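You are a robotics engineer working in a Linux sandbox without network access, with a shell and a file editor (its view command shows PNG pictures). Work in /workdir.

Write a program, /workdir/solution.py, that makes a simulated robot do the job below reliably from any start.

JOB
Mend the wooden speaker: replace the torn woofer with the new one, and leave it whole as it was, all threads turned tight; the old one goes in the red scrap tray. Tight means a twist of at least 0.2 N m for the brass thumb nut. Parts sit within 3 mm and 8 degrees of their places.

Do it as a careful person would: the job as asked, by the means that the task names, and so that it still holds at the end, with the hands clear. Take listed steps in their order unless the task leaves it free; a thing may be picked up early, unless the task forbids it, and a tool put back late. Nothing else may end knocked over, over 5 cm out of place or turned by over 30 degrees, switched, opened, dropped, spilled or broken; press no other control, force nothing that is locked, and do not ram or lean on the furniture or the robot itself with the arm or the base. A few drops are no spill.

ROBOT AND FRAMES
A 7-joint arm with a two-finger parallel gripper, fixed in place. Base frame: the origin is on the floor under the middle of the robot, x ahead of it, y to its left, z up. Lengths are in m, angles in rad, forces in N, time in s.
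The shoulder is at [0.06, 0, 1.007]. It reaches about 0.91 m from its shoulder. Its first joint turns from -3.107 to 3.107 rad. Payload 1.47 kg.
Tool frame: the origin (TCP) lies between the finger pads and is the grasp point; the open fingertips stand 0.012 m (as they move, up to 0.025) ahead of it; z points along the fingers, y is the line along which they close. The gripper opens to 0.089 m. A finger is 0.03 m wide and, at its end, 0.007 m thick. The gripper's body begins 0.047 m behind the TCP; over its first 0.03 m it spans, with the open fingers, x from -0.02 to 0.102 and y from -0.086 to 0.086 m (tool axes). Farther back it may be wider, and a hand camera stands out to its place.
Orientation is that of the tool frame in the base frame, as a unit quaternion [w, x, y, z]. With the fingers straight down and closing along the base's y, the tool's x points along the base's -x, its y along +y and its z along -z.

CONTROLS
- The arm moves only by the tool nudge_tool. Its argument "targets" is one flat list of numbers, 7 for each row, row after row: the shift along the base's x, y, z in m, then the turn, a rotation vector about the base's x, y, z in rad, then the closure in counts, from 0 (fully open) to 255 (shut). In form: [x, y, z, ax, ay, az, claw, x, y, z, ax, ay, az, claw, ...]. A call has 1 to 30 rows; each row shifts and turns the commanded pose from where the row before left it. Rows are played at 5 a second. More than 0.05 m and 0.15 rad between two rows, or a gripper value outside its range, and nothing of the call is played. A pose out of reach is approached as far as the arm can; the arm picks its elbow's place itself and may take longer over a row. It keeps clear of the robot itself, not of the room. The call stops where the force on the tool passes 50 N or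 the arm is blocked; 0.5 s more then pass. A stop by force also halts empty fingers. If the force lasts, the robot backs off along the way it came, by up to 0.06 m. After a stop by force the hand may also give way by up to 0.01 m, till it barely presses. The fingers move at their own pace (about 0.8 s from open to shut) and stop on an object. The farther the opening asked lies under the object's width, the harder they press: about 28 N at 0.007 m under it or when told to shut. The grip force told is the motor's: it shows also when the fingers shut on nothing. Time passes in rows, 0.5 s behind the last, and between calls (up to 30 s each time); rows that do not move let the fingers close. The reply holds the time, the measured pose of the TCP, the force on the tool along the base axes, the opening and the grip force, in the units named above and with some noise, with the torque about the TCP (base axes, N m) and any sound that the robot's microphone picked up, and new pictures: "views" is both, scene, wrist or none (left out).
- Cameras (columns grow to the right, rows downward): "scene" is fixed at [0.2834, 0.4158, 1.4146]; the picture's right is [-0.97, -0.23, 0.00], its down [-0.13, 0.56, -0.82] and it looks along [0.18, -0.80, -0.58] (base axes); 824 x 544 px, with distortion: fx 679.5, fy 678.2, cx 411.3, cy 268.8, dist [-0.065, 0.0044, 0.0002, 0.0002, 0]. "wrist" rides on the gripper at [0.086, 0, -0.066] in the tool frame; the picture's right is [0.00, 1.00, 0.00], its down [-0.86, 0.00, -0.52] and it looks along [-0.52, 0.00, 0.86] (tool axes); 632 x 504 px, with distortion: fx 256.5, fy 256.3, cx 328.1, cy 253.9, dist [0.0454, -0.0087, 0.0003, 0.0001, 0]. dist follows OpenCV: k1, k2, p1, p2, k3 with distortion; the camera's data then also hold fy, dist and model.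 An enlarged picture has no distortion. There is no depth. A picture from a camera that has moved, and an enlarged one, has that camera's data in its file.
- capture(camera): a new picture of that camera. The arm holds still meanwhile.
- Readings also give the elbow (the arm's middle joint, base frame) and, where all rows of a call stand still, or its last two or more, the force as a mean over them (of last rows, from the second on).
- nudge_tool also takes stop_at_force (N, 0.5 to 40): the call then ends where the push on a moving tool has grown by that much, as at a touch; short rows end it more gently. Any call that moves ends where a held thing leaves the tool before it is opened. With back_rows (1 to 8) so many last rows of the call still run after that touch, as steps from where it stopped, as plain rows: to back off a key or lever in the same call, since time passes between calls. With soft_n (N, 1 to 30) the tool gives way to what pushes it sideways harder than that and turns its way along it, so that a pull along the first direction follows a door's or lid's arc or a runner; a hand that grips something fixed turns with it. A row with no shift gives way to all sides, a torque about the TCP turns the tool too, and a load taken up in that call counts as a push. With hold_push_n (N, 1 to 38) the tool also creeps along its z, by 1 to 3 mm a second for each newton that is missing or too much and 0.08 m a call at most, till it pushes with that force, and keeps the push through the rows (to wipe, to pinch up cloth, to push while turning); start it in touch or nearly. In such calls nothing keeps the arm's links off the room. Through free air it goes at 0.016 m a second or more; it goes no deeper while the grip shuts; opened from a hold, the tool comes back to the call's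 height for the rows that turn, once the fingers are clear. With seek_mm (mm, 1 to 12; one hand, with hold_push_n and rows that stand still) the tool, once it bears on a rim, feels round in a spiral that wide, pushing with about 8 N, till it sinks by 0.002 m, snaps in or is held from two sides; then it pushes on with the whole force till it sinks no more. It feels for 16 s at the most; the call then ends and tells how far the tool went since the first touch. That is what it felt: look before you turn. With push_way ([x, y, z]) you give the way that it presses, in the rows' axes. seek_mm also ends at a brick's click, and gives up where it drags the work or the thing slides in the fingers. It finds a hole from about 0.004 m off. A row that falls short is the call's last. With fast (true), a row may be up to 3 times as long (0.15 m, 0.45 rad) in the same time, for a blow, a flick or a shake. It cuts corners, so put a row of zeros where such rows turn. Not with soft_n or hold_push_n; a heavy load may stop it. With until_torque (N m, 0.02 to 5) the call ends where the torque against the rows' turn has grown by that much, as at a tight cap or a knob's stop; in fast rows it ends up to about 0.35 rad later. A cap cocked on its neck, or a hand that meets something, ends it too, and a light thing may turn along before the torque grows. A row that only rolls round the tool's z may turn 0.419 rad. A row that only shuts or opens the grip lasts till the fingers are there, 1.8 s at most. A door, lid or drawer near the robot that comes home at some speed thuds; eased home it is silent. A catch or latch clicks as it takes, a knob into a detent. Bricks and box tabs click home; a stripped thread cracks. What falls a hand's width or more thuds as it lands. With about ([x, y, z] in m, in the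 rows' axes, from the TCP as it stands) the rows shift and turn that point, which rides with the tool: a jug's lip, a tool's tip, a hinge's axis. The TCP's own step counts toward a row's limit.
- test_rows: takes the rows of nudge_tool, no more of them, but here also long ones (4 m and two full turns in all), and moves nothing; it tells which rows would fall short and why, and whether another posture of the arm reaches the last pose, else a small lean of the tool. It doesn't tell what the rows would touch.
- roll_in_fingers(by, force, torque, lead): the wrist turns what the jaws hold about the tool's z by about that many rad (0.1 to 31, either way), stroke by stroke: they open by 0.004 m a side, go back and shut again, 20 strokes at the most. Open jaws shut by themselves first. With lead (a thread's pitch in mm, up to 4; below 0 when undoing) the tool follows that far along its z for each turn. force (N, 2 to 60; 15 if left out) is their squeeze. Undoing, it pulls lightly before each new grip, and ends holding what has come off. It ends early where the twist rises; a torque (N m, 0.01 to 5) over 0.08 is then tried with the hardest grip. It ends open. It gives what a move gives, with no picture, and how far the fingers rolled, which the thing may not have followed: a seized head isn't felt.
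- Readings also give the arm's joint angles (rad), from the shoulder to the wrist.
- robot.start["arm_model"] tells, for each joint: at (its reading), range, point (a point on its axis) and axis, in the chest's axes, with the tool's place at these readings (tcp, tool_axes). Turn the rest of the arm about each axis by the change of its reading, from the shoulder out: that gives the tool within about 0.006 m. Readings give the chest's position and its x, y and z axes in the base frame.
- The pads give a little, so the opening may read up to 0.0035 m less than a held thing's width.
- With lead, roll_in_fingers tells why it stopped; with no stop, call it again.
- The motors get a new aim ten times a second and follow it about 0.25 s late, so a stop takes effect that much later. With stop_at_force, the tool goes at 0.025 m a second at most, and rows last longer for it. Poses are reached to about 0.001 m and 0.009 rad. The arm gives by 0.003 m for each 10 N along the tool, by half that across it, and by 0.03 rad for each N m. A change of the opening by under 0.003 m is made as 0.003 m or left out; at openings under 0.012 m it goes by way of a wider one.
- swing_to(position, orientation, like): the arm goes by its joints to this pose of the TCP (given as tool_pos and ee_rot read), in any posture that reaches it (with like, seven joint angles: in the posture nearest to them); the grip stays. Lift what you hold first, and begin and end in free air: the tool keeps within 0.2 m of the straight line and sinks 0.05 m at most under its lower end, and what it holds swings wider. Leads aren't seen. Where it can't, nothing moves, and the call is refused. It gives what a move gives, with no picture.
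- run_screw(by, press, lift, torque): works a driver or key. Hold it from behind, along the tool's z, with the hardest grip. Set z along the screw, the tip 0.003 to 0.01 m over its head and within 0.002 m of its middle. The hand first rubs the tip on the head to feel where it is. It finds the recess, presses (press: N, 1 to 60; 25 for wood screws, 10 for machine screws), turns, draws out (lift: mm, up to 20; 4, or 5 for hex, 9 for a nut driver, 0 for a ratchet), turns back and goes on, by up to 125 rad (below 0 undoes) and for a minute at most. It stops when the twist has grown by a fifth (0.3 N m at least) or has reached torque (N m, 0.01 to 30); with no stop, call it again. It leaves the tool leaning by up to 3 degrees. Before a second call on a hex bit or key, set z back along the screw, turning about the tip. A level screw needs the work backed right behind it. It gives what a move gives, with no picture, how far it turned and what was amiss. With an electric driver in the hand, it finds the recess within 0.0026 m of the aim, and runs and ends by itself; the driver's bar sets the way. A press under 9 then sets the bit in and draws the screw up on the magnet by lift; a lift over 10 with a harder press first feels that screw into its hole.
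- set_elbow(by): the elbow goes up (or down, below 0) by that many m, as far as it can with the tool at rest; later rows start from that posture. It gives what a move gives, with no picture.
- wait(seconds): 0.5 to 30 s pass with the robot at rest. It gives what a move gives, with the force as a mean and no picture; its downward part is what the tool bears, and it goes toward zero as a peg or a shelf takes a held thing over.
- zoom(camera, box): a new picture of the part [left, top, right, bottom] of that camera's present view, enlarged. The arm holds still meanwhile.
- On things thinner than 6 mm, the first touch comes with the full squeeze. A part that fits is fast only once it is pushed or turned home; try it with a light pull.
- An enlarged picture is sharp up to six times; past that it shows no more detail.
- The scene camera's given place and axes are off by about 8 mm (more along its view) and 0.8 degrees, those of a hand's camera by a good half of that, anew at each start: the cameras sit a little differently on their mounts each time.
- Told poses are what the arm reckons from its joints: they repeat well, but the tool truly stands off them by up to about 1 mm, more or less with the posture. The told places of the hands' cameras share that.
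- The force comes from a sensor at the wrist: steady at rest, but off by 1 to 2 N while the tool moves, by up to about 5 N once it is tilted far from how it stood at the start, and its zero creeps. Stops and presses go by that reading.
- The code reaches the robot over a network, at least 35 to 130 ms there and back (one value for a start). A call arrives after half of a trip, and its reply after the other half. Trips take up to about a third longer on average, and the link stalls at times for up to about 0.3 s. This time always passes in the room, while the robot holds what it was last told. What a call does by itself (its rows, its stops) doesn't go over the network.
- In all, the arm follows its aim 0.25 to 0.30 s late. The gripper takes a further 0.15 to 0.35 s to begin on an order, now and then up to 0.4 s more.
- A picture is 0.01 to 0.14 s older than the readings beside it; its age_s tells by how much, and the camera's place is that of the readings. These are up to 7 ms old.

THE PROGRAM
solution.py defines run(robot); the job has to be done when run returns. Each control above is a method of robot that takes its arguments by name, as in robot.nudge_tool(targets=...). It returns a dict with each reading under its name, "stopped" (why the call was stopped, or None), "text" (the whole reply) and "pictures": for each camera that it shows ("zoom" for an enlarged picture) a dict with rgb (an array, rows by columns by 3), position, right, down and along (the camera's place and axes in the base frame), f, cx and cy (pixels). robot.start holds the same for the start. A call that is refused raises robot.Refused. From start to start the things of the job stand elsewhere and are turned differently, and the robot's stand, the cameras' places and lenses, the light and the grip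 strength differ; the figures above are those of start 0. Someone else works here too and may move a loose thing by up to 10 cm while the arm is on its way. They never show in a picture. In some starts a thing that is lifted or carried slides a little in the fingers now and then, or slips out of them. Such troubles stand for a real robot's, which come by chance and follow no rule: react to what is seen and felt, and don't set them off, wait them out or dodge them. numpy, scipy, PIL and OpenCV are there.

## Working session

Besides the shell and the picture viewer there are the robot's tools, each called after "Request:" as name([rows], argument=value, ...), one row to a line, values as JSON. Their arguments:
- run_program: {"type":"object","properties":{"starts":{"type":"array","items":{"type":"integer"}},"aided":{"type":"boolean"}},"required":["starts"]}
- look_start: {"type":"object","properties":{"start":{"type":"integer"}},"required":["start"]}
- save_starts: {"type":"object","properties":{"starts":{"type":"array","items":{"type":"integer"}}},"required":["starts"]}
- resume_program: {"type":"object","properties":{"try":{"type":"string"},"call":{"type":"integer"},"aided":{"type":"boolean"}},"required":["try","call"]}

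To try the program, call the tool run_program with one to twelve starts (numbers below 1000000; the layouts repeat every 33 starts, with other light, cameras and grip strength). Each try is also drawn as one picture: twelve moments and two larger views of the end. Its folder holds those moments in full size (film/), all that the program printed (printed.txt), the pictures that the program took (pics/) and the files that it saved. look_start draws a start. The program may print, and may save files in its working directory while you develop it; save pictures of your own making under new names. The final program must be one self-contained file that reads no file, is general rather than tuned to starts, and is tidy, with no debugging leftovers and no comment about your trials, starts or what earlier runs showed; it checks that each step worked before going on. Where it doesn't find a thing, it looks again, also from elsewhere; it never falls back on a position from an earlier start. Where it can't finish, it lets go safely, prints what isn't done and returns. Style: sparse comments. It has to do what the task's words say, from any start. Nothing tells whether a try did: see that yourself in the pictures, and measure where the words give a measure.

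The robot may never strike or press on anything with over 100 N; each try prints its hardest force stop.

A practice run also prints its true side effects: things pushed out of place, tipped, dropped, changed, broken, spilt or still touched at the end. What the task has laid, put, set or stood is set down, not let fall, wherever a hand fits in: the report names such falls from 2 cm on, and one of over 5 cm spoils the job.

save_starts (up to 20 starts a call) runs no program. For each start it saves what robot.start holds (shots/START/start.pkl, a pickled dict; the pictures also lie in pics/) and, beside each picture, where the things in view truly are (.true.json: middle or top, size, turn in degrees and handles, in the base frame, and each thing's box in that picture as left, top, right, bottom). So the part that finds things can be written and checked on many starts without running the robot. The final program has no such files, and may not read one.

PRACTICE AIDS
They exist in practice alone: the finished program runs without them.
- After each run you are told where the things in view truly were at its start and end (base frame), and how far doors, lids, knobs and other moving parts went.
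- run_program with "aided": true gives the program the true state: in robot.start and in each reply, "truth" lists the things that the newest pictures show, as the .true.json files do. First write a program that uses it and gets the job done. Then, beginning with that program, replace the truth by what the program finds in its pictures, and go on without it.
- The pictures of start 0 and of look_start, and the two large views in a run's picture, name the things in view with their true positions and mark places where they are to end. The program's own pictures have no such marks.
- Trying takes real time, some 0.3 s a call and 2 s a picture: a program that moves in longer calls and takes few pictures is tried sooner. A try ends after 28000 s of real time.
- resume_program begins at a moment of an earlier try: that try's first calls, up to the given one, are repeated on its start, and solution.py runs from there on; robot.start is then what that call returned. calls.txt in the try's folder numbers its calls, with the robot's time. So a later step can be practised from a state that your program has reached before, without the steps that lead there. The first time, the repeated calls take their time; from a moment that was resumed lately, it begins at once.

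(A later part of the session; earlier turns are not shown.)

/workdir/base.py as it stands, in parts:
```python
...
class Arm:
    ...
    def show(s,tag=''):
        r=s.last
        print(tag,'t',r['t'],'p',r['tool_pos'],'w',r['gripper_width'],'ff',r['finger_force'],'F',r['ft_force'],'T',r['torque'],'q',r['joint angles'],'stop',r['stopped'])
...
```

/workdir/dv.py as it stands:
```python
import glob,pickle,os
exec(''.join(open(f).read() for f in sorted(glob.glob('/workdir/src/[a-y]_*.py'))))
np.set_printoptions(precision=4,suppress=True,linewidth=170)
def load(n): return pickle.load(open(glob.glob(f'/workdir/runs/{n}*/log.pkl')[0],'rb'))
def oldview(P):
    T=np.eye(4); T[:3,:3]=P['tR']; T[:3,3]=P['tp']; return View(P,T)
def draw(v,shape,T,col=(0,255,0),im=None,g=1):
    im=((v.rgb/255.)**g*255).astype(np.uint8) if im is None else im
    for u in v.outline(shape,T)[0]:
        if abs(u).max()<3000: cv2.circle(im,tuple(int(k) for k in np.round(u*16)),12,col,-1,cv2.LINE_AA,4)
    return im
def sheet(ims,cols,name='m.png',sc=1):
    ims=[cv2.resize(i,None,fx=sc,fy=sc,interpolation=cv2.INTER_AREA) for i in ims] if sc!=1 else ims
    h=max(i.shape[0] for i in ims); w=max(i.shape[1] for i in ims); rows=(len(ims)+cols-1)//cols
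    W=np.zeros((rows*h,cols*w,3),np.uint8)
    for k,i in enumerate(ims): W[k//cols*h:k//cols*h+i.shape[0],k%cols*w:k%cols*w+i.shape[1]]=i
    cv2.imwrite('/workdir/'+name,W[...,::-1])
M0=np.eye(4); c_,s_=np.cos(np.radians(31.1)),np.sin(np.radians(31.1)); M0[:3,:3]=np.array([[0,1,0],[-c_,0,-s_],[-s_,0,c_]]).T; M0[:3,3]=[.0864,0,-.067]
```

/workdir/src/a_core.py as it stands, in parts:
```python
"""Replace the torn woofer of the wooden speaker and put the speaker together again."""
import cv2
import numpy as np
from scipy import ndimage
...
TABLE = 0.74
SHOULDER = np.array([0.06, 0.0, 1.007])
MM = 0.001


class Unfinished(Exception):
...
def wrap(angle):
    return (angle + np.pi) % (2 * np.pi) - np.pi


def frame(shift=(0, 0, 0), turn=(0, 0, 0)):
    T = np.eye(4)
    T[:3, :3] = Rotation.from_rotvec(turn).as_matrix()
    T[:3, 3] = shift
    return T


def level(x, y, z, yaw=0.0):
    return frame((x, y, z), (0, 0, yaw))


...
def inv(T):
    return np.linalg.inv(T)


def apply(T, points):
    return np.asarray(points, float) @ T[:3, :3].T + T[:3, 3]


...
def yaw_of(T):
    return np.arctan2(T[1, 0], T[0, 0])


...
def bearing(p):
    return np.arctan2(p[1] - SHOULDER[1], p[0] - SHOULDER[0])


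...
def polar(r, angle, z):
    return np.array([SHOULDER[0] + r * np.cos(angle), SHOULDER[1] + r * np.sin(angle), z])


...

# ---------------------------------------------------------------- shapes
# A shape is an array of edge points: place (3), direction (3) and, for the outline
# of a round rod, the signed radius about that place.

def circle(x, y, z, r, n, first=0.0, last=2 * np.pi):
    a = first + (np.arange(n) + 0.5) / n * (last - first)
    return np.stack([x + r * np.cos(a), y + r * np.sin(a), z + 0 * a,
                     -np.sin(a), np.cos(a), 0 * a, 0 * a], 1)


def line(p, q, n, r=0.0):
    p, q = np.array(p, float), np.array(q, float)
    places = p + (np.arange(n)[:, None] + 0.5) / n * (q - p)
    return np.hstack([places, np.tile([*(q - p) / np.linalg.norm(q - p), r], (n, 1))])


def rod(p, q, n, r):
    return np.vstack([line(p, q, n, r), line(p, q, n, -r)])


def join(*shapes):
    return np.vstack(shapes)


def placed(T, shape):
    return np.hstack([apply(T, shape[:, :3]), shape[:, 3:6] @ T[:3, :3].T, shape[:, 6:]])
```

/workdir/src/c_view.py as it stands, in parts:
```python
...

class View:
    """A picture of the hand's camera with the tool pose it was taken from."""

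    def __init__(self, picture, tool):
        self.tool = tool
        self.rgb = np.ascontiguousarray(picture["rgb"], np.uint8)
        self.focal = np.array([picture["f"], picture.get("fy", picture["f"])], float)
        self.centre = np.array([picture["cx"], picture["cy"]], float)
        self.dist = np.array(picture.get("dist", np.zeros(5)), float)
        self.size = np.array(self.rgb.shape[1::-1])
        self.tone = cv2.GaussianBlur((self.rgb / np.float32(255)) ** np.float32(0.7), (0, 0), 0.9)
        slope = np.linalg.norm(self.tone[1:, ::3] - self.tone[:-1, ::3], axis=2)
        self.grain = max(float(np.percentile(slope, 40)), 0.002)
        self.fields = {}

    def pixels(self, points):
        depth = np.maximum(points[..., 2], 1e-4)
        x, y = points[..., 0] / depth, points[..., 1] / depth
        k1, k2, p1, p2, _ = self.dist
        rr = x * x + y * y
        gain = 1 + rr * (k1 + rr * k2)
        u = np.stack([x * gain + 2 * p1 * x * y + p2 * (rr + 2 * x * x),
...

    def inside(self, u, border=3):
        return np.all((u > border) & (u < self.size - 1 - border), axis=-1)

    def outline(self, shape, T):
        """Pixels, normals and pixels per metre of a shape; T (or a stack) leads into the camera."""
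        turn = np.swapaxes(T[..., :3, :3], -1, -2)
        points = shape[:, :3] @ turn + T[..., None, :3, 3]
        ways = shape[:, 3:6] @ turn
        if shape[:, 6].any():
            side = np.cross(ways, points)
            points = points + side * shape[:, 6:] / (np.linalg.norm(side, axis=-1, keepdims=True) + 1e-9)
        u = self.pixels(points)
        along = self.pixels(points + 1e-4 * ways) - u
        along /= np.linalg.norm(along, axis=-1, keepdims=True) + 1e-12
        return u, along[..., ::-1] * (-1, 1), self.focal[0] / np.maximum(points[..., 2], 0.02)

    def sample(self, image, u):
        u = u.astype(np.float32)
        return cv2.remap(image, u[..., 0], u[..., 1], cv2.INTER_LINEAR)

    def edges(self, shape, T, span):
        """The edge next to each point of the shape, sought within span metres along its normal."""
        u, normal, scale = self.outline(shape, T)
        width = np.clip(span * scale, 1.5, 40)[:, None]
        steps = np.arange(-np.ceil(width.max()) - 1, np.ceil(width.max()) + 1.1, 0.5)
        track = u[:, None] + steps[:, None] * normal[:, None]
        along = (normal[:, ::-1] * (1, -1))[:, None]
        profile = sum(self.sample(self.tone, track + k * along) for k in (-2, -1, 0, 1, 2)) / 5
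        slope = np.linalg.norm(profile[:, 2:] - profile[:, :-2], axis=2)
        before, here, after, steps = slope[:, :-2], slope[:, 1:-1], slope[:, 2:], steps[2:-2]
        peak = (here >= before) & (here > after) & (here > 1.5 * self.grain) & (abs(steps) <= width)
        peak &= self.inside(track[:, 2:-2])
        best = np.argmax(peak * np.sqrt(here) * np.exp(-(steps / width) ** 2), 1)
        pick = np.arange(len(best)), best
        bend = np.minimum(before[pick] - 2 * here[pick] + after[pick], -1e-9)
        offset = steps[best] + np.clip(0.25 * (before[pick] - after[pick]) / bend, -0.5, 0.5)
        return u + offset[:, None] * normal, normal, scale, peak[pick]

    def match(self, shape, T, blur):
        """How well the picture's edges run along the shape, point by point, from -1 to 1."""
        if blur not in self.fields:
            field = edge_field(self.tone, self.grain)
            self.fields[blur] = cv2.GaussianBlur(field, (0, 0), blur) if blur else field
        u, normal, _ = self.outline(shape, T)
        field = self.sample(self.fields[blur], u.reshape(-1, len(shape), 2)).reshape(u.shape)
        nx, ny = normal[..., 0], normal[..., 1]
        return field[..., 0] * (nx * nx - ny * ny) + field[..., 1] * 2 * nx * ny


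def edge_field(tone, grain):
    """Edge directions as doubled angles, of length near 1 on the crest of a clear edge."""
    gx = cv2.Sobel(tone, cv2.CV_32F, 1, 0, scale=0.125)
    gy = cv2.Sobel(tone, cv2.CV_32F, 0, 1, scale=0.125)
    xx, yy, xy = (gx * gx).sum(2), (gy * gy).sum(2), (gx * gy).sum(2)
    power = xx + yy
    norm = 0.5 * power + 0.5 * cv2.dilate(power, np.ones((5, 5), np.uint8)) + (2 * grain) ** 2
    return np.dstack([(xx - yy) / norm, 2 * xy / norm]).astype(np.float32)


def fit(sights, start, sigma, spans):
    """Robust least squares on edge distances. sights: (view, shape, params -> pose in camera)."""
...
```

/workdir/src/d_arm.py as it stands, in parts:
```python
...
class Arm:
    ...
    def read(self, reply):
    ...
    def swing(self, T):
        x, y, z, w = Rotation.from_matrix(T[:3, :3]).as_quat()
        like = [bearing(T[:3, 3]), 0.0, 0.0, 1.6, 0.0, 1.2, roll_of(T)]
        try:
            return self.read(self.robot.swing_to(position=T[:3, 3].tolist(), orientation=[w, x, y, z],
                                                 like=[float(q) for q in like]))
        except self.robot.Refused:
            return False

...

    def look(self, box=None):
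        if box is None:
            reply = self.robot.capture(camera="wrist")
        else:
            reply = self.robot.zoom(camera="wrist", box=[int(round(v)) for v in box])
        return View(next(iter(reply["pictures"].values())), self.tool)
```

View /workdir/m.png

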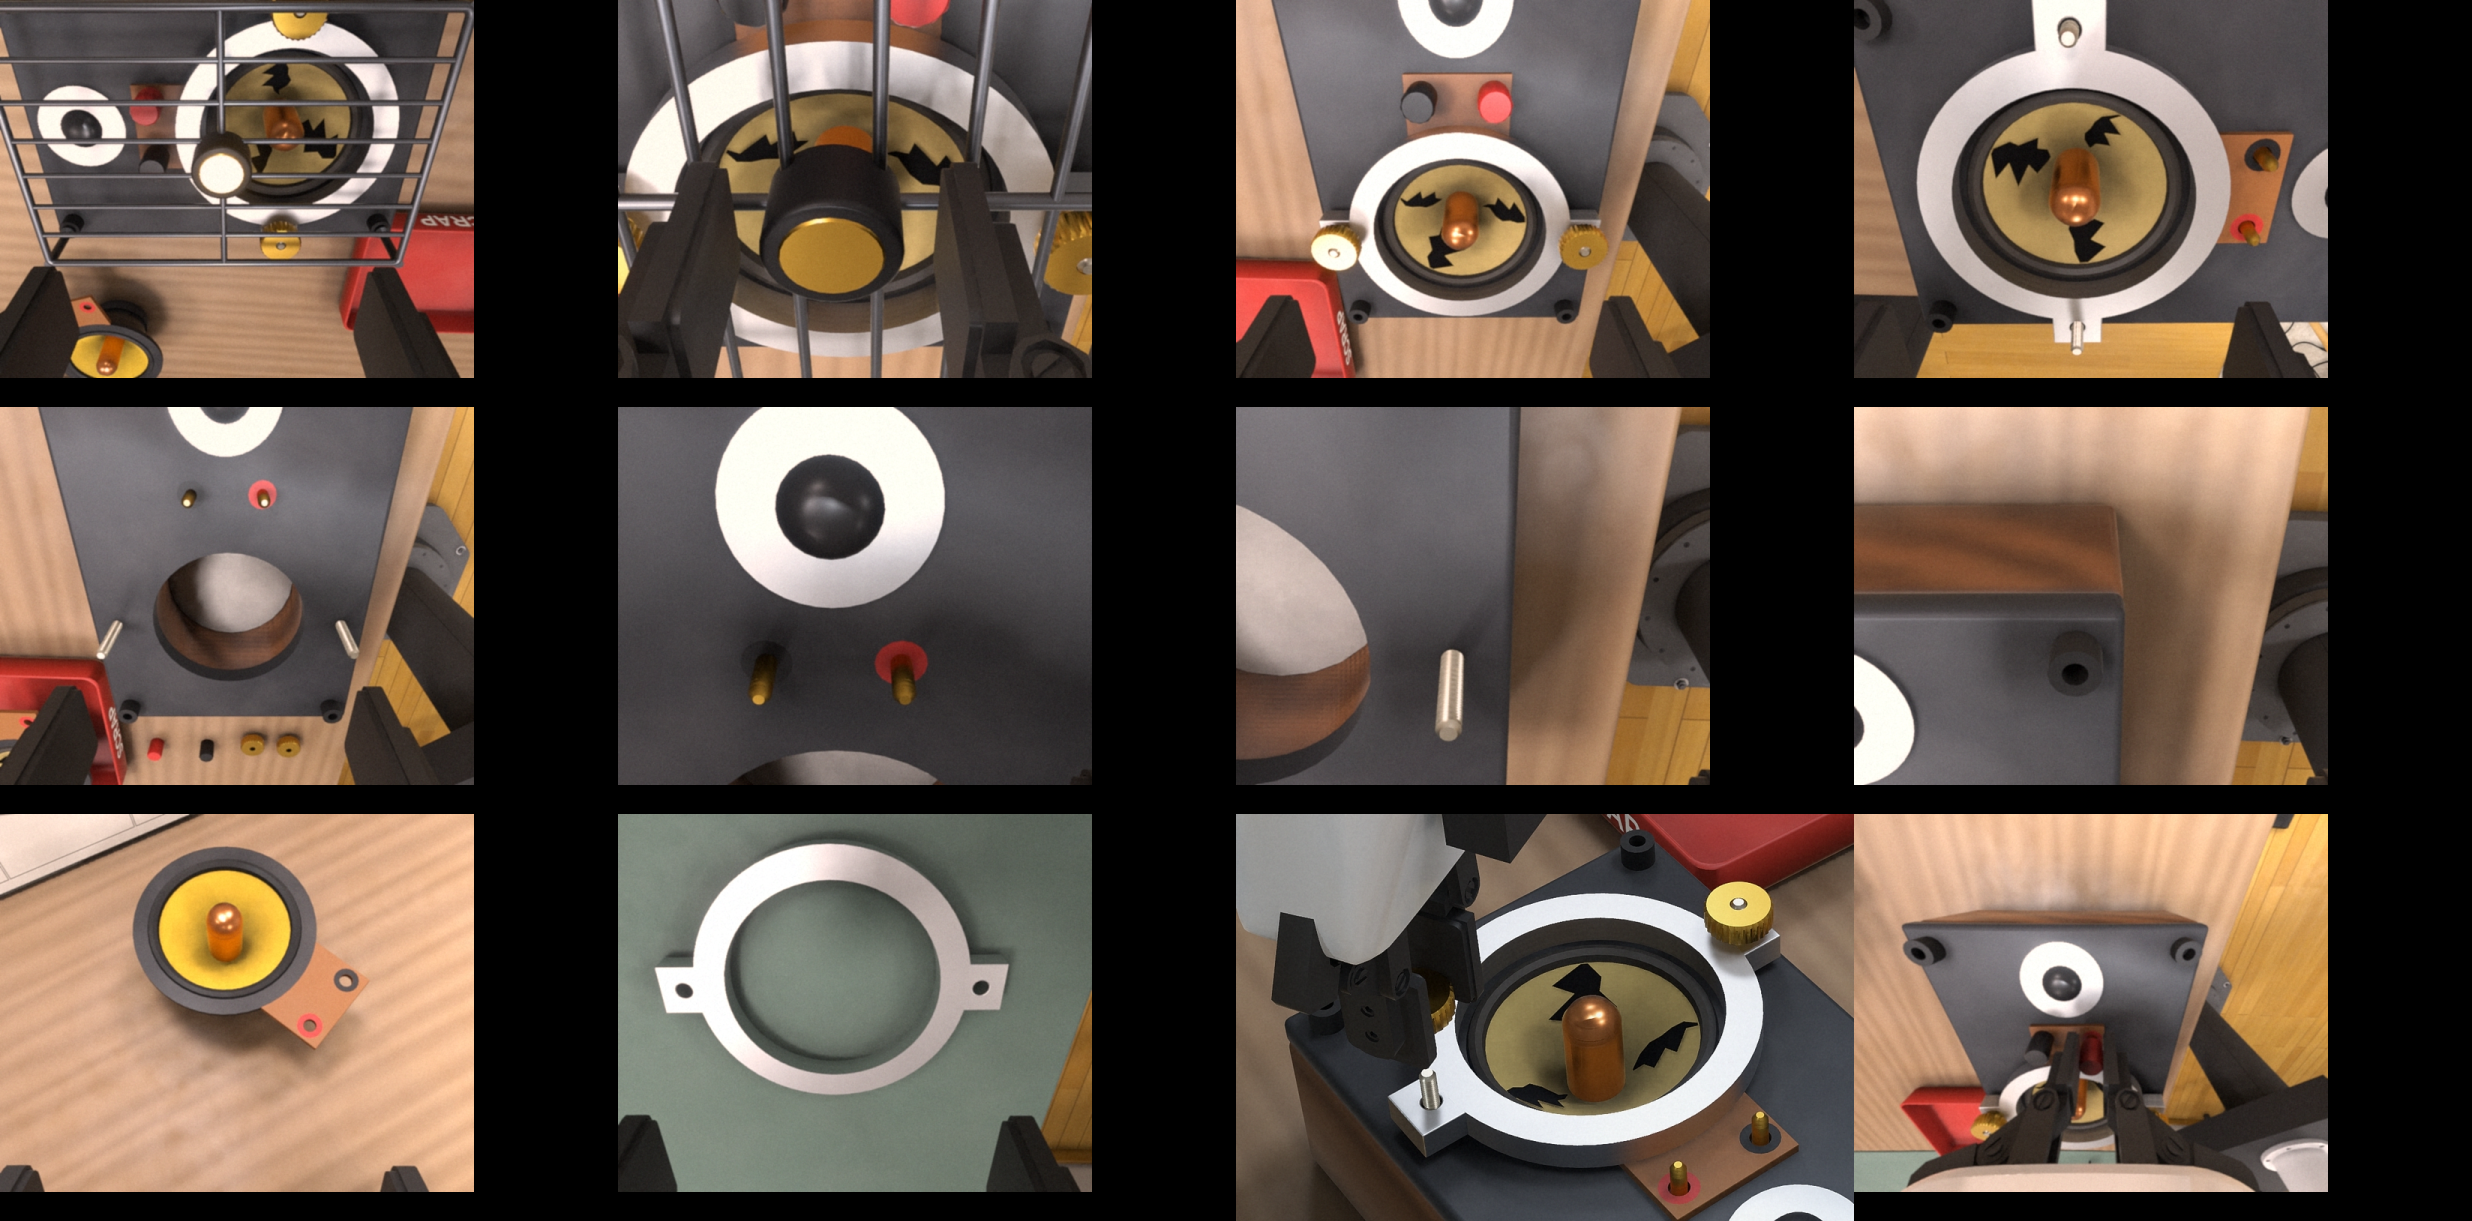

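```bash
cd /workdir && python - <<'E'
s=open('src/a_core.py').read()
i=s.index('# ---------------------------------------------------------------- shapes')
s=s[:i]+'''# ---------------------------------------------------------------- shapes
# A shape is an array of edge points: place (3), direction (3), the signed radius for the
# outline of a round rod, and a flag for edges that show only on the side facing the camera.

def circle(x, y, z, r, n, front=False):
    a = (np.arange(n) + 0.5) / n * 2 * np.pi
    return np.stack([x + r * np.cos(a), y + r * np.sin(a), z + 0 * a,
                     -np.sin(a), np.cos(a), 0 * a, 0 * a, front + 0 * a], 1)


def line(p, q, n, r=0.0):
    p, q = np.array(p, float), np.array(q, float)
    places = p + (np.arange(n)[:, None] + 0.5) / n * (q - p)
    return np.hstack([places, np.tile([*(q - p) / np.linalg.norm(q - p), r, 0], (n, 1))])


def rod(p, q, n, r):
    return np.vstack([line(p, q, n, r), line(p, q, n, -r)])


def oblong(a, b, z, corner, n):
    return join(*[line((corner - a, s * b, z), (a - corner, s * b, z), n) for s in SIDES],
                *[line((s * a, corner - b, z), (s * a, b - corner, z), int(n * b / a)) for s in SIDES])


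def join(*shapes):
    return np.vstack(shapes)


def placed(T, shape):
    return np.hstack([apply(T, shape[:, :3]), shape[:, 3:6] @ T[:3, :3].T, shape[:, 6:]])
'''
s=s.replace("MM = 0.001\n","MM = 0.001\nSIDES = (1, -1)\n")
s=s.replace('import cv2\n','from dataclasses import dataclass, replace\n\nimport cv2\n')
open('src/a_core.py','w').write(s)
s=open('src/c_view.py').read()
s=s.replace("points = points + side * shape[:, 6:] /","points = points + side * shape[:, 6:7] /")
s=s.replace("""        along /= np.linalg.norm(along, axis=-1, keepdims=True) + 1e-12
""","""        along /= np.linalg.norm(along, axis=-1, keepdims=True) + 1e-12
""")
old=s[s.index("    def outline"):s.index("    def sample")]
new='''    def outline(self, shape, T):
        """Pixels, normals and pixels per metre of a shape; T (or a stack) leads into the camera."""
        turn = np.swapaxes(T[..., :3, :3], -1, -2)
        points = shape[:, :3] @ turn + T[..., None, :3, 3]
        ways = shape[:, 3:6] @ turn
        if shape[:, 6].any():
            side = np.cross(ways, points)
            points = points + side * shape[:, 6:7] / (np.linalg.norm(side, axis=-1, keepdims=True) + 1e-9)
        u = self.pixels(points)
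        along = self.pixels(points + 1e-4 * ways) - u
        along /= np.linalg.norm(along, axis=-1, keepdims=True) + 1e-12
        return u, along[..., ::-1] * (-1, 1), self.focal[0] / np.maximum(points[..., 2], 0.02)

    def shown(self, shape, T, u):
        """Which points of a shape are in the picture, clear of the gripper and not turned away."""
        outward = np.cross(shape[:, 3:6], (0, 0, 1))
        eye = -np.einsum("...ji,...j->...i", T[..., :3, :3], T[..., :3, 3])
        facing = ((eye[..., None, :] - shape[:, :3]) * outward).sum(-1) > 0
        return (facing | (shape[:, 7] == 0)) & (self.sample(self.clear, u) > 0)

'''
s=s.replace(old,new)
old=s[s.index("    def sample"):s.index("    def edges")]
new='''    def sample(self, image, u):
        flat = u.reshape(-1, u.shape[-2], 2).astype(np.float32)
        values = cv2.remap(image, flat[..., 0], flat[..., 1], cv2.INTER_LINEAR)
        return values.reshape(u.shape[:-1] + image.shape[2:])

'''
s=s.replace(old,new)
old=s[s.index("    def inside"):s.index("    def outline")]
s=s.replace(old,"")
s=s.replace("peak &= self.inside(track[:, 2:-2])","peak &= (self.sample(self.clear, track[:, 2:-2]) > 0) & self.shown(shape, T, u)[:, None]")
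old=s[s.index("    def match"):s.index("def edge_field")]
new='''    def match(self, shape, T, blur=0):
        """How well the picture's edges run along the part of the shape that shows, up to 1."""
        if blur not in self.fields:
            field = edge_field(self.tone, self.grain)
            self.fields[blur] = cv2.GaussianBlur(field, (0, 0), blur) if blur else field
        u, normal, _ = self.outline(shape, T)
        field, shown = self.sample(self.fields[blur], u), self.shown(shape, T, u)
        nx, ny = normal[..., 0], normal[..., 1]
        agreement = field[..., 0] * (nx * nx - ny * ny) + field[..., 1] * 2 * nx * ny
        return (agreement * shown).sum(-1) / np.maximum(shown.sum(-1), 0.35 * len(shape))


'''
s=s.replace(old,new)
s=s.replace('''    def __init__(self, picture, tool):
        self.tool = tool
''','''    def __init__(self, picture, tool, opening, mount):
        self.tool = tool
''')
s=s.replace('''        self.fields = {}
''','''        self.fields = {}
        self.clear = np.zeros(self.rgb.shape[:2], np.uint8)
        self.clear[3:-3, 3:-3] = 1
        for block in gripper_blocks(opening):
            corners = apply(inv(mount), block)
            u = corners[:, :2] / np.maximum(corners[:, 2:], 0.004) * self.focal + self.centre
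            cv2.fillConvexPoly(self.clear, cv2.convexHull(u.astype(np.int32)), 0)
''')
s=s.replace('''class View:''','''def gripper_blocks(opening):
    """Corners of convex blocks, in the tool frame, that cover the fingers and the gripper's body."""
    y, tip = opening / 2, finger_length(opening) + 0.001
    levels = [[(tip, 0.016, y, y + 0.009), (tip - 0.042, 0.016, y, y + 0.014)],
              [(tip - 0.036, 0.016, y, y + 0.02), (tip - 0.058, 0.02, y - 0.006, y + 0.032),
               (-0.05, 0.022, 0.0, y + 0.04)]]
    fingers = [[(s * x, side * b, z) for z, x, *across in block for b in across for s in SIDES]
               for block in levels for side in SIDES]
    body = [(x, s * 0.06, z) for x in (-0.04, 0.036) for s in SIDES for z in (-0.046, -0.07)]
    return [*fingers, body]


def finger_length(opening):
    return np.interp(opening, (0.03, 0.045, 0.07, 0.089), (0.025, 0.0235, 0.019, 0.012))


class View:''')
open('src/c_view.py','w').write(s)
s=open('dv.py').read()
s=s.replace("def oldview(P):","def oldview(P,w=.089,m=None):").replace("return View(P,T)","return View(P,T,w,M1 if m is None else m)")
s+='''
M1,CAB1=pickle.load(open('/workdir/cal1.pkl','rb'))
'''
open('dv.py','w').write(s)
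E
cat > t9.py <<'E'
from dv import *
L11=load('011'); L5=load('005'); L4=load('004'); L9=load('009'); L10=load('010'); L7=load('007')
P=[(L4[0],.089),(L5[1],.045),(L5[-1],.016),(L5[-2],.016),(L7[0],.0255),(L7[1],.0255),(L5[2],.0296),(L5[3],.0296),(L5[4],.0296)]
ims=[]
for p,w in P:
    v=oldview(p,w); im=((v.rgb/255.)**.55*255).astype(np.uint8)
    c,_=cv2.findContours(v.clear,cv2.RETR_LIST,cv2.CHAIN_APPROX_NONE); cv2.drawContours(im,c,-1,(0,255,0),1); ims.append(im[:504,:632])
sheet(ims,3,sc=.8)
E
python t9.py
```

```text
(no output)
```

View /workdir/m.png

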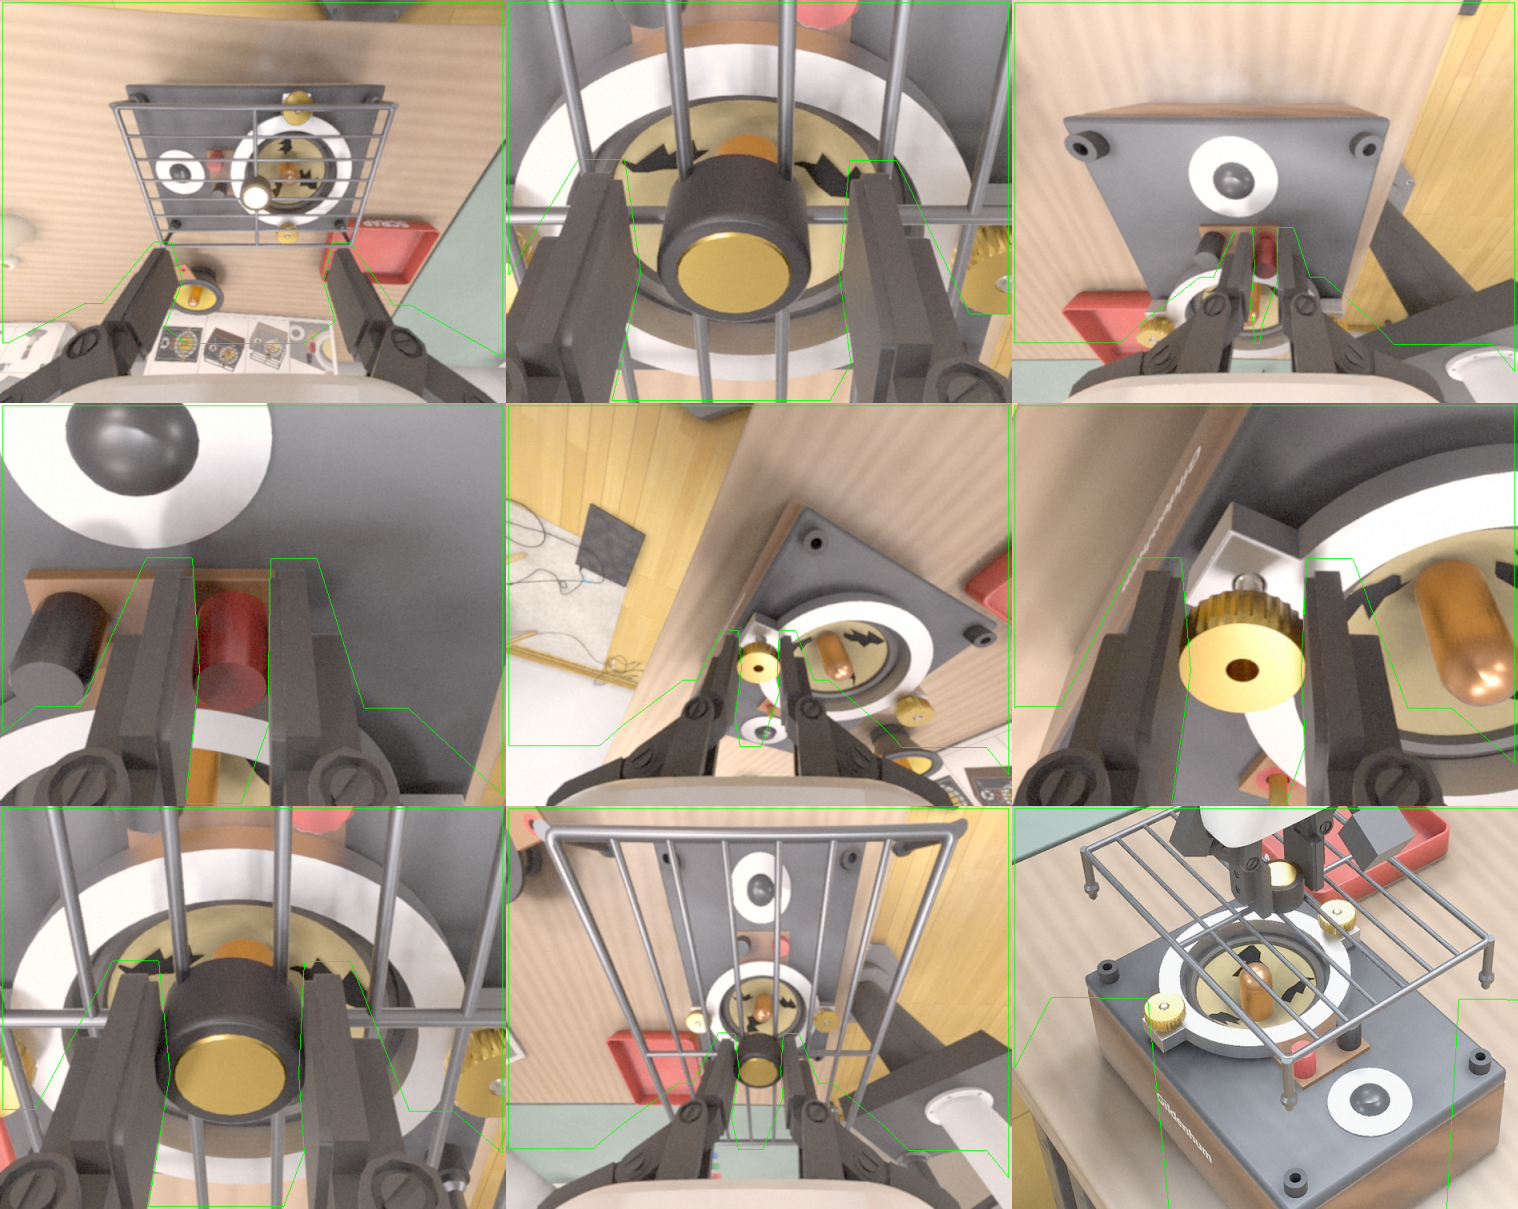

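```bash
cd /workdir && sed -i 's/for x in (-0.04, 0.036) for s in SIDES for z in (-0.046, -0.07)/for x in (-0.04, 0.026) for s in SIDES for z in (-0.046, -0.07)/' src/c_view.py && cat > src/b_parts.py <<'E'


# ---------------------------------------------------------------- the speaker's parts
# Each part's frame lies at the middle of its foot; the cabinet's x points to the tweeter.

BORE = -0.036
STUD = 0.069
POST = (0.042, 0.018)
PITCH = 1 * MM


@dataclass(eq=False)
class Part:
    name: str
    shape: np.ndarray
    rings: tuple                # centre (x, y, z) and radii of the circles that it is first found by
    repeat: float               # the turn after which it looks the same, 0 if round
    extent: tuple               # half length and half width on the bench
    grip: tuple = (0, 0, 0)     # where the TCP goes
    yaws: tuple = ()            # ways the hand may face on it, any if none
    width: float = 0.0
    opening: float = 0.0
    seat: np.ndarray = None     # its place in the cabinet
    mesh: float = 0.0           # how far over its seat it meets its posts, studs or sockets
    push: float = 0.0           # the force that takes it home
    colour: str = ""
    pose: np.ndarray = None     # where it was last seen
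    spot: np.ndarray = None     # where it is laid aside


def cabinet_part():
    tweeter = (0.086, 0, 0.084)
    shape = join(circle(*tweeter, 0.026, 48), circle(*tweeter, 0.0123, 20), oblong(0.12, 0.085, 0.081, 0.02, 16))
    return Part("cabinet", shape, (tweeter, (0.026, 0.0123)), 2 * np.pi, (0.12, 0.085))


def tray_part():
    shape = join(oblong(0.0875, 0.07, 0.03, 0.018, 14), oblong(0.0845, 0.067, 0.03, 0.018, 14))
    return Part("scrap tray", shape, ((0, 0, 0.02), ()), np.pi, (0.088, 0.07))


def guard_part():
    wires = [rod((-0.1, y, 0.0415), (0.1, y, 0.0415), 14, 0.0012) for y in np.linspace(-0.05, 0.05, 6)]
    bars = [join(rod((-0.1, s * 0.072, 0.0412), (0.1, s * 0.072, 0.0412), 18, 0.0023),
                 rod((s * 0.107, -0.064, 0.0412), (s * 0.107, 0.064, 0.0412), 18, 0.0023),
                 rod((0, s * 0.02, 0.0407), (0, s * 0.066, 0.0407), 6, 0.0019)) for s in SIDES]
    legs = [rod((a * 0.107, b * 0.072, 0.016), (a * 0.107, b * 0.072, 0.032), 3, 0.0025)
            for a in SIDES for b in SIDES]
    return Part("wire guard", join(*wires, *bars, *legs, circle(0, 0, 0.057, 0.011, 36)),
                ((0, 0, 0.057), (0.011,)), np.pi, (0.112, 0.077), grip=(0, 0, 0.069), yaws=(0, np.pi),
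                width=0.0296, opening=0.046, seat=level(0, 0, 0.083), mesh=0.009, push=20)


def cap_part(colour, side):
    shape = join(circle(0, 0, 0.0194, 0.0073, 24), circle(0, 0, 0, 0.008, 24, front=True),
                 rod((0, 0, 0.002), (0, 0, 0.017), 6, 0.008))
    return Part(colour + " cap", shape, ((0, 0, 0.0194), (0.0075,)), 0, (0.008, 0.008), grip=(0.004, 0, 0.031),
                width=0.016, opening=0.028, seat=level(POST[0], side * POST[1], 0.086), mesh=0.012, push=18,
                colour=colour)


def nut_part(side):
    shape = join(circle(0, 0, 0.014, 0.0124, 40), circle(0, 0, 0.014, 0.0033, 14))
    return Part("thumb nut", shape, ((0, 0, 0.014), (0.0124, 0.0033)), 0, (0.013, 0.013), grip=(0, 0, 0.027),
                width=0.0255, opening=0.04, seat=level(BORE, side * STUD, 0.098), mesh=0.015, push=4,
                colour="brass")


def ring_part():
    outer = circle(0, 0, 0.012, 0.0636, 90)
    ears = [join(circle(0, s * STUD, 0.012, 0.0036, 12), line((-0.01, s * 0.08, 0.012), (0.01, s * 0.08, 0.012), 8),
                 *[line((x, s * 0.065, 0.012), (x, s * 0.078, 0.012), 7) for x in (-0.012, 0.012)]) for s in SIDES]
    return Part("clamp ring", join(outer[abs(outer[:, 0]) > 0.014], circle(0, 0, 0.012, 0.0497, 70), *ears),
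                ((0, 0, 0.012), (0.0636, 0.0497)), np.pi, (0.064, 0.08), grip=(-0.0555, 0, 0.0275),
                yaws=(np.pi / 2, -np.pi / 2), width=0.016, opening=0.032, seat=level(BORE, 0, 0.086),
                mesh=0.027, push=5)


def woofer_part(name):
    rim = circle(0, 0, 0.054, 0.056, 70)
    tab = [join(circle(0.078, s * POST[1], 0.054, 0.0072, 16), circle(0.078, s * POST[1], 0.054, 0.0036, 10),
                line((0.056, s * 0.027, 0.054), (0.087, s * 0.027, 0.054), 10)) for s in SIDES]
    shape = join(circle(0, 0, 0.0523, 0.04, 70), rim, *tab, line((0.089, -0.025, 0.054), (0.089, 0.025, 0.054), 14))
    return Part(name, shape, ((0, 0, 0.053), (0.04, 0.056)), 2 * np.pi, (0.089, 0.056), grip=(0, 0, 0.071),
                width=0.022, opening=0.04, seat=level(BORE, 0, 0.032), mesh=0.05, push=6)
E
cat > src/e_eye.py <<'E'


# ---------------------------------------------------------------- finding things

def colour_of(rgb):
    red, green, blue = np.moveaxis(np.asarray(rgb, float) + 4, -1, 0)
    return {"red": (red > 1.75 * green) & (red > 1.6 * blue) & (green < 1.4 * blue),
            "brass": (green > 1.3 * blue) & (red > 0.95 * green) | (green > 235),
            "black": (red < 1.35 * green) & (green < 1.25 * blue) & (green < 150),
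            "": red > 0}


class Eye:
    """The hand's camera: its place on the gripper, and what its pictures show."""

    def __init__(self, arm):
        self.arm = arm
        picture = arm.robot.start["pictures"]["wrist"]
        camera = frame(picture["position"])
        camera[:3, :3] = Rotation.from_matrix(
            np.stack([picture["right"], picture["down"], picture["along"]], 1)).as_matrix()
        self.mount = inv(arm.tool) @ camera
        self.lens = View(picture, arm.tool, arm.opening, self.mount)

    def into(self, view, T=np.eye(4)):
        return inv(view.tool @ self.mount) @ T

    def look(self, points=None, margin=0.012):
        """A picture; enlarged round the given points if there are any."""
        arm, box = self.arm, None
        if points is not None:
            near = apply(self.into(arm), points)
            u = self.lens.pixels(near)
            u = u[(u[:, 0] > -999) & (near[:, 2] > 0.02)]
            if len(u):
                pad = margin * self.lens.focal[0] / np.median(near[:, 2])
                low, high = np.maximum(u.min(0) - pad, 0), np.minimum(u.max(0) + pad, self.lens.size)
                share = max(*(high - low) / self.lens.size, 0.2)
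                if share < 0.75:
                    size = share * self.lens.size
                    corner = np.clip((low + high - size) / 2, 0, self.lens.size - size)
                    box = [int(v) for v in (*corner, *corner + size)]
        reply = arm.robot.zoom(camera="wrist", box=box) if box else arm.robot.capture(camera="wrist")
        return View(next(iter(reply["pictures"].values())), arm.tool, arm.opening, self.mount)

    def top_view(self, view, image, centre, span, cell):
        """The picture laid flat on the level of centre: grid points, values, and which are seen."""
        ticks = np.arange(-round(span / cell), round(span / cell) + 1) * cell
        grid = np.dstack([*np.meshgrid(ticks, ticks), np.zeros((len(ticks),) * 2)]) + centre
        u = view.pixels(apply(self.into(view), grid))
        return grid, view.sample(image, u), view.sample(view.clear, u) > 0

    def guesses(self, view, part, centre, span, count):
        """Likely places for the centre of a part's circles, at the height of centre."""
        radii = part.rings[1]
        distance = np.linalg.norm(apply(self.into(view), centre))
        cell = max(0.8 * distance / view.focal[0], min(radii[0] / 14, 2 * MM), span / 400)
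        grid, tone, seen = self.top_view(view, view.tone, centre, span + radii[0], cell)
        field = cv2.GaussianBlur(edge_field(tone, view.grain) * seen[..., None], (0, 0), 1.0)
        half = int(max(radii) / cell) + 2
        x, y = np.meshgrid(*[np.arange(-half, half + 1)] * 2)
        band = sum(np.maximum(0, 1 - abs(np.hypot(x, y) - r / cell)) for r in radii)
        angle = 2 * np.arctan2(y, x)
        votes = sum(cv2.filter2D(field[..., k], -1, band * wave(angle), borderType=cv2.BORDER_CONSTANT)
                    for k, wave in enumerate((np.cos, np.sin)))
        votes[np.linalg.norm(grid - centre, axis=2) > span] = 0
        peaks = (votes == ndimage.maximum_filter(votes, 7)) & (votes > 0)
        return grid[peaks][np.argsort(-votes[peaks])[:count]]

    def refine(self, views, shape, T, sigma, spans):
        """The pose near T that fits the pictures best; sigma: doubt in x, y, z and about them."""
        sights = [(view, shape, lambda x, C=self.into(view, T): C @ frame(x[:3], x[3:])) for view in views]
        x = fit(sights, np.zeros(6), np.maximum(sigma, 1e-6), spans)
        return T @ frame(x[:3], x[3:])

    def score(self, view, part, T):
        if part.colour:
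            (x, y, z), radii = part.rings
            u = view.pixels(apply(self.into(view, T), circle(x, y, z, 0.6 * radii[0], 16)[:, :3]))
            if not colour_of(np.median(view.sample(view.rgb, u), 0))[part.colour]:
                return 0.0
        return float(view.match(part.shape, self.into(view, T)))

    def search(self, view, part, near, span, count=6, barred=lambda T: False):
        """The best pose, and its score, of a part standing level at the height of near."""
        middle = np.array(part.rings[0])
        yaws = np.arange(0, part.repeat, 0.03) if part.repeat else [0.0]
        centre = np.array([*near[:2], near[2] + middle[2]])
        best = None, 0.0
        for place in self.guesses(view, part, centre, span, count):
            poses = np.array([level(*place, yaw) @ frame(-middle) for yaw in yaws])
            T = poses[np.argmax(view.match(part.shape, self.into(view, poses), 1.0))]
            if barred(T):
                continue
            size = min(part.extent[0] / 4, 3 * MM)
            T = self.refine([view], part.shape, T, (4 * MM, 4 * MM, 2 * MM, 0, 0, 0.05 * bool(part.repeat)),
                            (size, size / 2, size / 3))
            score = self.score(view, part, T)
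            if score > best[1]:
                best = T, score
        return best

    def search_tray(self, view, tray, near, span):
        centre = np.array([*near[:2], TABLE + tray.rings[0][2]])
        grid, rgb, seen = self.top_view(view, view.rgb, centre, span + 0.12, 2 * MM)
        labels, count = ndimage.label(ndimage.binary_closing(colour_of(rgb)["red"] & seen, iterations=2))
        sizes = np.bincount(labels.ravel(), minlength=count + 1) * (2 * MM) ** 2
        best = None, 0.0
        for label in np.flatnonzero(sizes[1:] > 0.008) + 1:
            middle, (a, b), angle = cv2.minAreaRect(grid[labels == label][:, :2].astype(np.float32))
            if abs(max(a, b) - 2 * tray.extent[0]) > 0.03 or abs(min(a, b) - 2 * tray.extent[1]) > 0.03:
                continue
            T = level(*middle, TABLE, np.radians(angle + 90 * (b > a)))
            T = self.refine([view], tray.shape, T, (0.01, 0.01, 2 * MM, 0, 0, 0.1), (8 * MM, 4 * MM, 2 * MM))
            score = self.score(view, tray, T)
            if score > best[1]:
                best = T, score
        return best
E
python - <<'E'
s=open('/workdir/src/d_arm.py').read()
s=s[:s.index("\n    def look(")]
open('/workdir/src/d_arm.py','w').write(s)
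E
cat >> dv.py <<'E'
import json,types,time
def truth0(s):
    T={}
    for f in glob.glob(f'/workdir/shots/{s}/pics/*.true.json'):
        for x in json.load(open(f))['things']: T[x['name']]=x
    return T
def survey(s):
    D=pickle.load(open(glob.glob(f'/workdir/runs/01[234]_start{s}/survey.pkl')[0],'rb'))
    arm=Arm(types.SimpleNamespace(start=D['start'])); eye=Eye(arm)
    return eye,[View(P,P['tool'],.089,eye.mount) for P in D['views']]
E
cat > t10.py <<'E'
from dv import *
import sys
cab,woof,tray=cabinet_part(),woofer_part('w'),tray_part()
out={}
for s in range(33):
    eye,V=survey(s); tr=truth0(s); t0=time.time(); line_=f'{s:2d}'
    res={}
    for part,name in ((cab,'speaker cabinet'),(woof,'woofer'),(tray,'scrap tray')):
        R=[]
        for v in V:
            c=polar(.6,bearing(v.tool[:3,3]),TABLE)
            if part is tray: R.append(eye.search_tray(v,part,c,.45))
            elif part is cab: R.append(eye.search(v,part,c,.45))
            else: R.append(eye.search(v,part,c,.45,barred=lambda T:np.all(abs(apply(inv(res['speaker cabinet']),T[:3,3])[:2])<(.13,.095))))
        T,sc=max(R,key=lambda r:r[1]); res[name]=T
        x=tr.get(name)
        if x is None: line_+=f' | none {sc:.2f}'; continue
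        p=np.array((x['handles'][0] if name=='woofer' else x.get('centre',x.get('top')))[:2])
        e=[np.linalg.norm(r[0][:2,3]-p) if r[0] is not None else 9 for r in R]
        bad=max([r[1] for r,k in zip(R,e) if k>.03]+[0])
        dy=np.degrees(wrap((yaw_of(T)-np.radians(x['yaw']))*(2 if part is tray else 1)))
        line_+=f' | {np.linalg.norm(T[:2,3]-p)*1000:4.1f}mm {dy:5.1f} sc {sc:.2f} n{sum(k<.03 for k in e)} bad {bad:.2f}'
    print(line_,f'{time.time()-t0:.1f}s'); out[s]=res
pickle.dump(out,open('found.pkl','wb'))
E
python t10.py
```

```text
 0 |  2.2mm  -0.3 sc 0.66 n2 bad 0.36 |  3.6mm   0.2 sc 0.70 n2 bad 0.35 |  6.5mm   0.1 sc 0.63 n2 bad 0.00 2.0s
 1 |  3.4mm   1.1 sc 0.65 n3 bad 0.31 | 13.0mm   0.1 sc 0.68 n2 bad 0.37 | 15.1mm  -0.8 sc 0.67 n3 bad 0.00 1.8s
 2 |  0.5mm   0.3 sc 0.64 n2 bad 0.39 |  1.3mm  -0.5 sc 0.71 n2 bad 0.41 | none 0.59 1.8s
 3 |  5.2mm  -0.9 sc 0.62 n3 bad 0.32 |  5.8mm   0.0 sc 0.65 n2 bad 0.42 |  2.8mm   0.5 sc 0.67 n3 bad 0.00 1.8s
 4 |  6.6mm   1.4 sc 0.70 n1 bad 0.38 |  6.6mm   0.4 sc 0.73 n3 bad 0.38 |  8.5mm   0.9 sc 0.67 n3 bad 0.00 1.8s
 5 |  4.3mm   0.6 sc 0.68 n3 bad 0.32 |  8.6mm   0.7 sc 0.74 n2 bad 0.36 |  5.2mm   0.7 sc 0.65 n2 bad 0.51 1.8s
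 6 |  9.2mm  -0.2 sc 0.74 n2 bad 0.33 |  7.4mm   0.6 sc 0.73 n2 bad 0.31 | 10.2mm  -1.0 sc 0.66 n3 bad 0.00 1.8s
 7 |  8.1mm  -1.0 sc 0.64 n2 bad 0.33 |  3.4mm -109.1 sc 0.82 n3 bad 0.29 |  9.5mm   1.1 sc 0.65 n2 bad 0.00 1.8s
 8 |  6.2mm   1.9 sc 0.67 n2 bad 0.35 |  2.8mm   0.1 sc 0.76 n2 bad 0.40 |  5.4mm  -0.8 sc 0.67 n3 bad 0.00 1.8s
 9 |  3.6mm  -0.3 sc 0.73 n3 bad 0.31 |  4.7mm   0.6 sc 0.69 n2 bad 0.31 |  5.3mm   0.5 sc 0.67 n3 bad 0.00 1.8s
10 |  3.1mm  -0.2 sc 0.69 n3 bad 0.27 |  3.3mm  -0.2 sc 0.74 n2 bad 0.34 |  3.4mm  -0.1 sc 0.64 n3 bad 0.00 1.8s
11 |  1.2mm  -0.7 sc 0.64 n2 bad 0.39 |  0.6mm   0.6 sc 0.77 n2 bad 0.38 |  0.9mm   0.0 sc 0.67 n3 bad 0.00 1.8s
12 |  5.6mm   1.9 sc 0.66 n3 bad 0.34 | 13.1mm -108.1 sc 0.69 n3 bad 0.33 |  7.4mm   0.9 sc 0.67 n3 bad 0.00 1.8s
13 |  1.6mm  -0.1 sc 0.75 n3 bad 0.32 |  1.7mm  -0.1 sc 0.76 n2 bad 0.32 |  2.0mm  -0.1 sc 0.59 n3 bad 0.00 1.7s
14 |  2.1mm   0.2 sc 0.68 n3 bad 0.30 |  2.2mm  -0.7 sc 0.70 n2 bad 0.26 |  1.8mm  -0.6 sc 0.63 n3 bad 0.00 1.7s
15 |  6.4mm  -0.0 sc 0.73 n3 bad 0.32 |  7.2mm  -0.5 sc 0.77 n2 bad 0.30 |  7.4mm   0.0 sc 0.66 n3 bad 0.00 1.8s
16 | 15.2mm   6.8 sc 0.51 n3 bad 0.38 | 17.6mm -169.9 sc 0.55 n3 bad 0.36 | 12.5mm   0.2 sc 0.57 n3 bad 0.00 1.8s
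17 | 11.7mm  -0.9 sc 0.64 n3 bad 0.33 |  7.1mm  -0.5 sc 0.66 n2 bad 0.34 | 10.4mm  -1.0 sc 0.69 n4 bad 0.00 1.8s
18 | 12.0mm   0.1 sc 0.59 n3 bad 0.30 |  6.8mm   1.1 sc 0.69 n2 bad 0.30 |  6.5mm   1.5 sc 0.65 n3 bad 0.00 1.8s
19 |  3.0mm   0.0 sc 0.66 n3 bad 0.32 |  3.9mm  -0.3 sc 0.68 n2 bad 0.32 | 13.7mm   0.6 sc 0.61 n3 bad 0.00 1.8s
20 |  7.5mm   0.2 sc 0.71 n3 bad 0.32 |  7.9mm   0.5 sc 0.73 n2 bad 0.35 |  8.5mm   0.3 sc 0.67 n3 bad 0.00 1.8s
21 |  3.9mm   1.3 sc 0.71 n3 bad 0.32 |  4.4mm   0.2 sc 0.71 n3 bad 0.33 |  2.2mm   0.7 sc 0.68 n4 bad 0.00 1.8s
22 |  2.8mm   0.3 sc 0.70 n3 bad 0.30 |  3.7mm   0.7 sc 0.76 n3 bad 0.28 |  3.4mm   0.1 sc 0.59 n3 bad 0.00 1.8s
23 |  3.8mm   2.0 sc 0.74 n3 bad 0.33 |  3.9mm   1.1 sc 0.70 n2 bad 0.31 |  3.7mm   1.3 sc 0.63 n3 bad 0.00 1.7s
24 |  8.5mm  -0.2 sc 0.68 n2 bad 0.39 |  3.1mm   0.5 sc 0.75 n3 bad 0.39 |  6.2mm   0.4 sc 0.65 n3 bad 0.00 1.7s
25 |  9.6mm  -0.6 sc 0.69 n2 bad 0.54 | 10.1mm  -1.3 sc 0.73 n2 bad 0.39 |  8.4mm  -0.6 sc 0.65 n3 bad 0.00 1.8s
26 |  4.7mm   0.2 sc 0.73 n3 bad 0.32 |  5.8mm   0.7 sc 0.72 n2 bad 0.31 |  6.0mm   2.4 sc 0.66 n3 bad 0.00 1.7s
27 |  3.7mm  -0.9 sc 0.63 n3 bad 0.32 |  6.5mm  -0.1 sc 0.70 n2 bad 0.29 | 10.5mm   0.5 sc 0.66 n3 bad 0.00 1.6s
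28 |  9.3mm  -0.8 sc 0.63 n3 bad 0.31 |  7.3mm  -0.3 sc 0.74 n3 bad 0.24 |  6.3mm   0.0 sc 0.62 n4 bad 0.00 1.8s
29 |  3.5mm  -0.2 sc 0.67 n3 bad 0.42 |  3.1mm   0.3 sc 0.74 n3 bad 0.26 |  3.2mm   0.2 sc 0.62 n4 bad 0.00 1.8s
30 |  2.8mm   0.4 sc 0.65 n1 bad 0.34 |  4.6mm   0.3 sc 0.74 n3 bad 0.30 |  7.9mm  -0.7 sc 0.69 n4 bad 0.00 1.4s
31 |  2.9mm   1.8 sc 0.62 n3 bad 0.31 |  5.9mm  72.2 sc 0.84 n3 bad 0.35 |  8.8mm   0.5 sc 0.65 n3 bad 0.00 1.7s
32 |  5.5mm   0.4 sc 0.68 n3 bad 0.32 |  9.3mm  -1.0 sc 0.73 n3 bad 0.24 |  6.4mm  -1.3 sc 0.68 n3 bad 0.00 1.6s
```

```bash
cd /workdir && cat > t11.py <<'E'
from dv import *
D=pickle.load(open('runs/013_start16/survey.pkl','rb'))
for P in [dict(D['start']['pictures']['wrist'],tool=Arm(types.SimpleNamespace(start=D['start'])).tool)]+D['views'][:3]:
    Rc=np.stack([P['right'],P['down'],P['along']],1); T=P['tool']
    print(apply(inv(T),P['position'])*1000,Rotation.from_matrix(M0[:3,:3].T@T[:3,:3].T@Rc).as_rotvec())
ims=[]
for s in (0,4,16,22,24,30):
    eye,V=survey(s); c=polar(.3,np.mean([bearing(v.tool[:3,3]) for v in V]),TABLE)
    acc=[]
    for v in V:
        g,rgb,seen=eye.top_view(v,v.rgb,c,.62,.0025); acc.append(np.where(seen[...,None],rgb,np.nan))
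    im=np.nan_to_num(np.nanmedian(acc,0)).astype(np.uint8).copy()
    r=np.hypot(g[...,0]-.06,g[...,1]); im[abs(r-.70)<.0015]=(255,0,255); im[abs(r-.35)<.0015]=(255,0,255)
    ims.append(im[::-1])
sheet(ims,3)
E
python t11.py 2>/dev/null
```

```text
[ 83.3262  -1.5    -63.0335] [-0.0018  0.0002 -0.0004]
[ 83.5248   1.0756 -63.8529] [-0.0004 -0.0011 -0.0006]
[ 84.4146   1.2647 -63.1168] [-0.0023 -0.0004 -0.0005]
[ 84.5333   1.624  -63.1752] [ 0.0007 -0.0012  0.0005]
```

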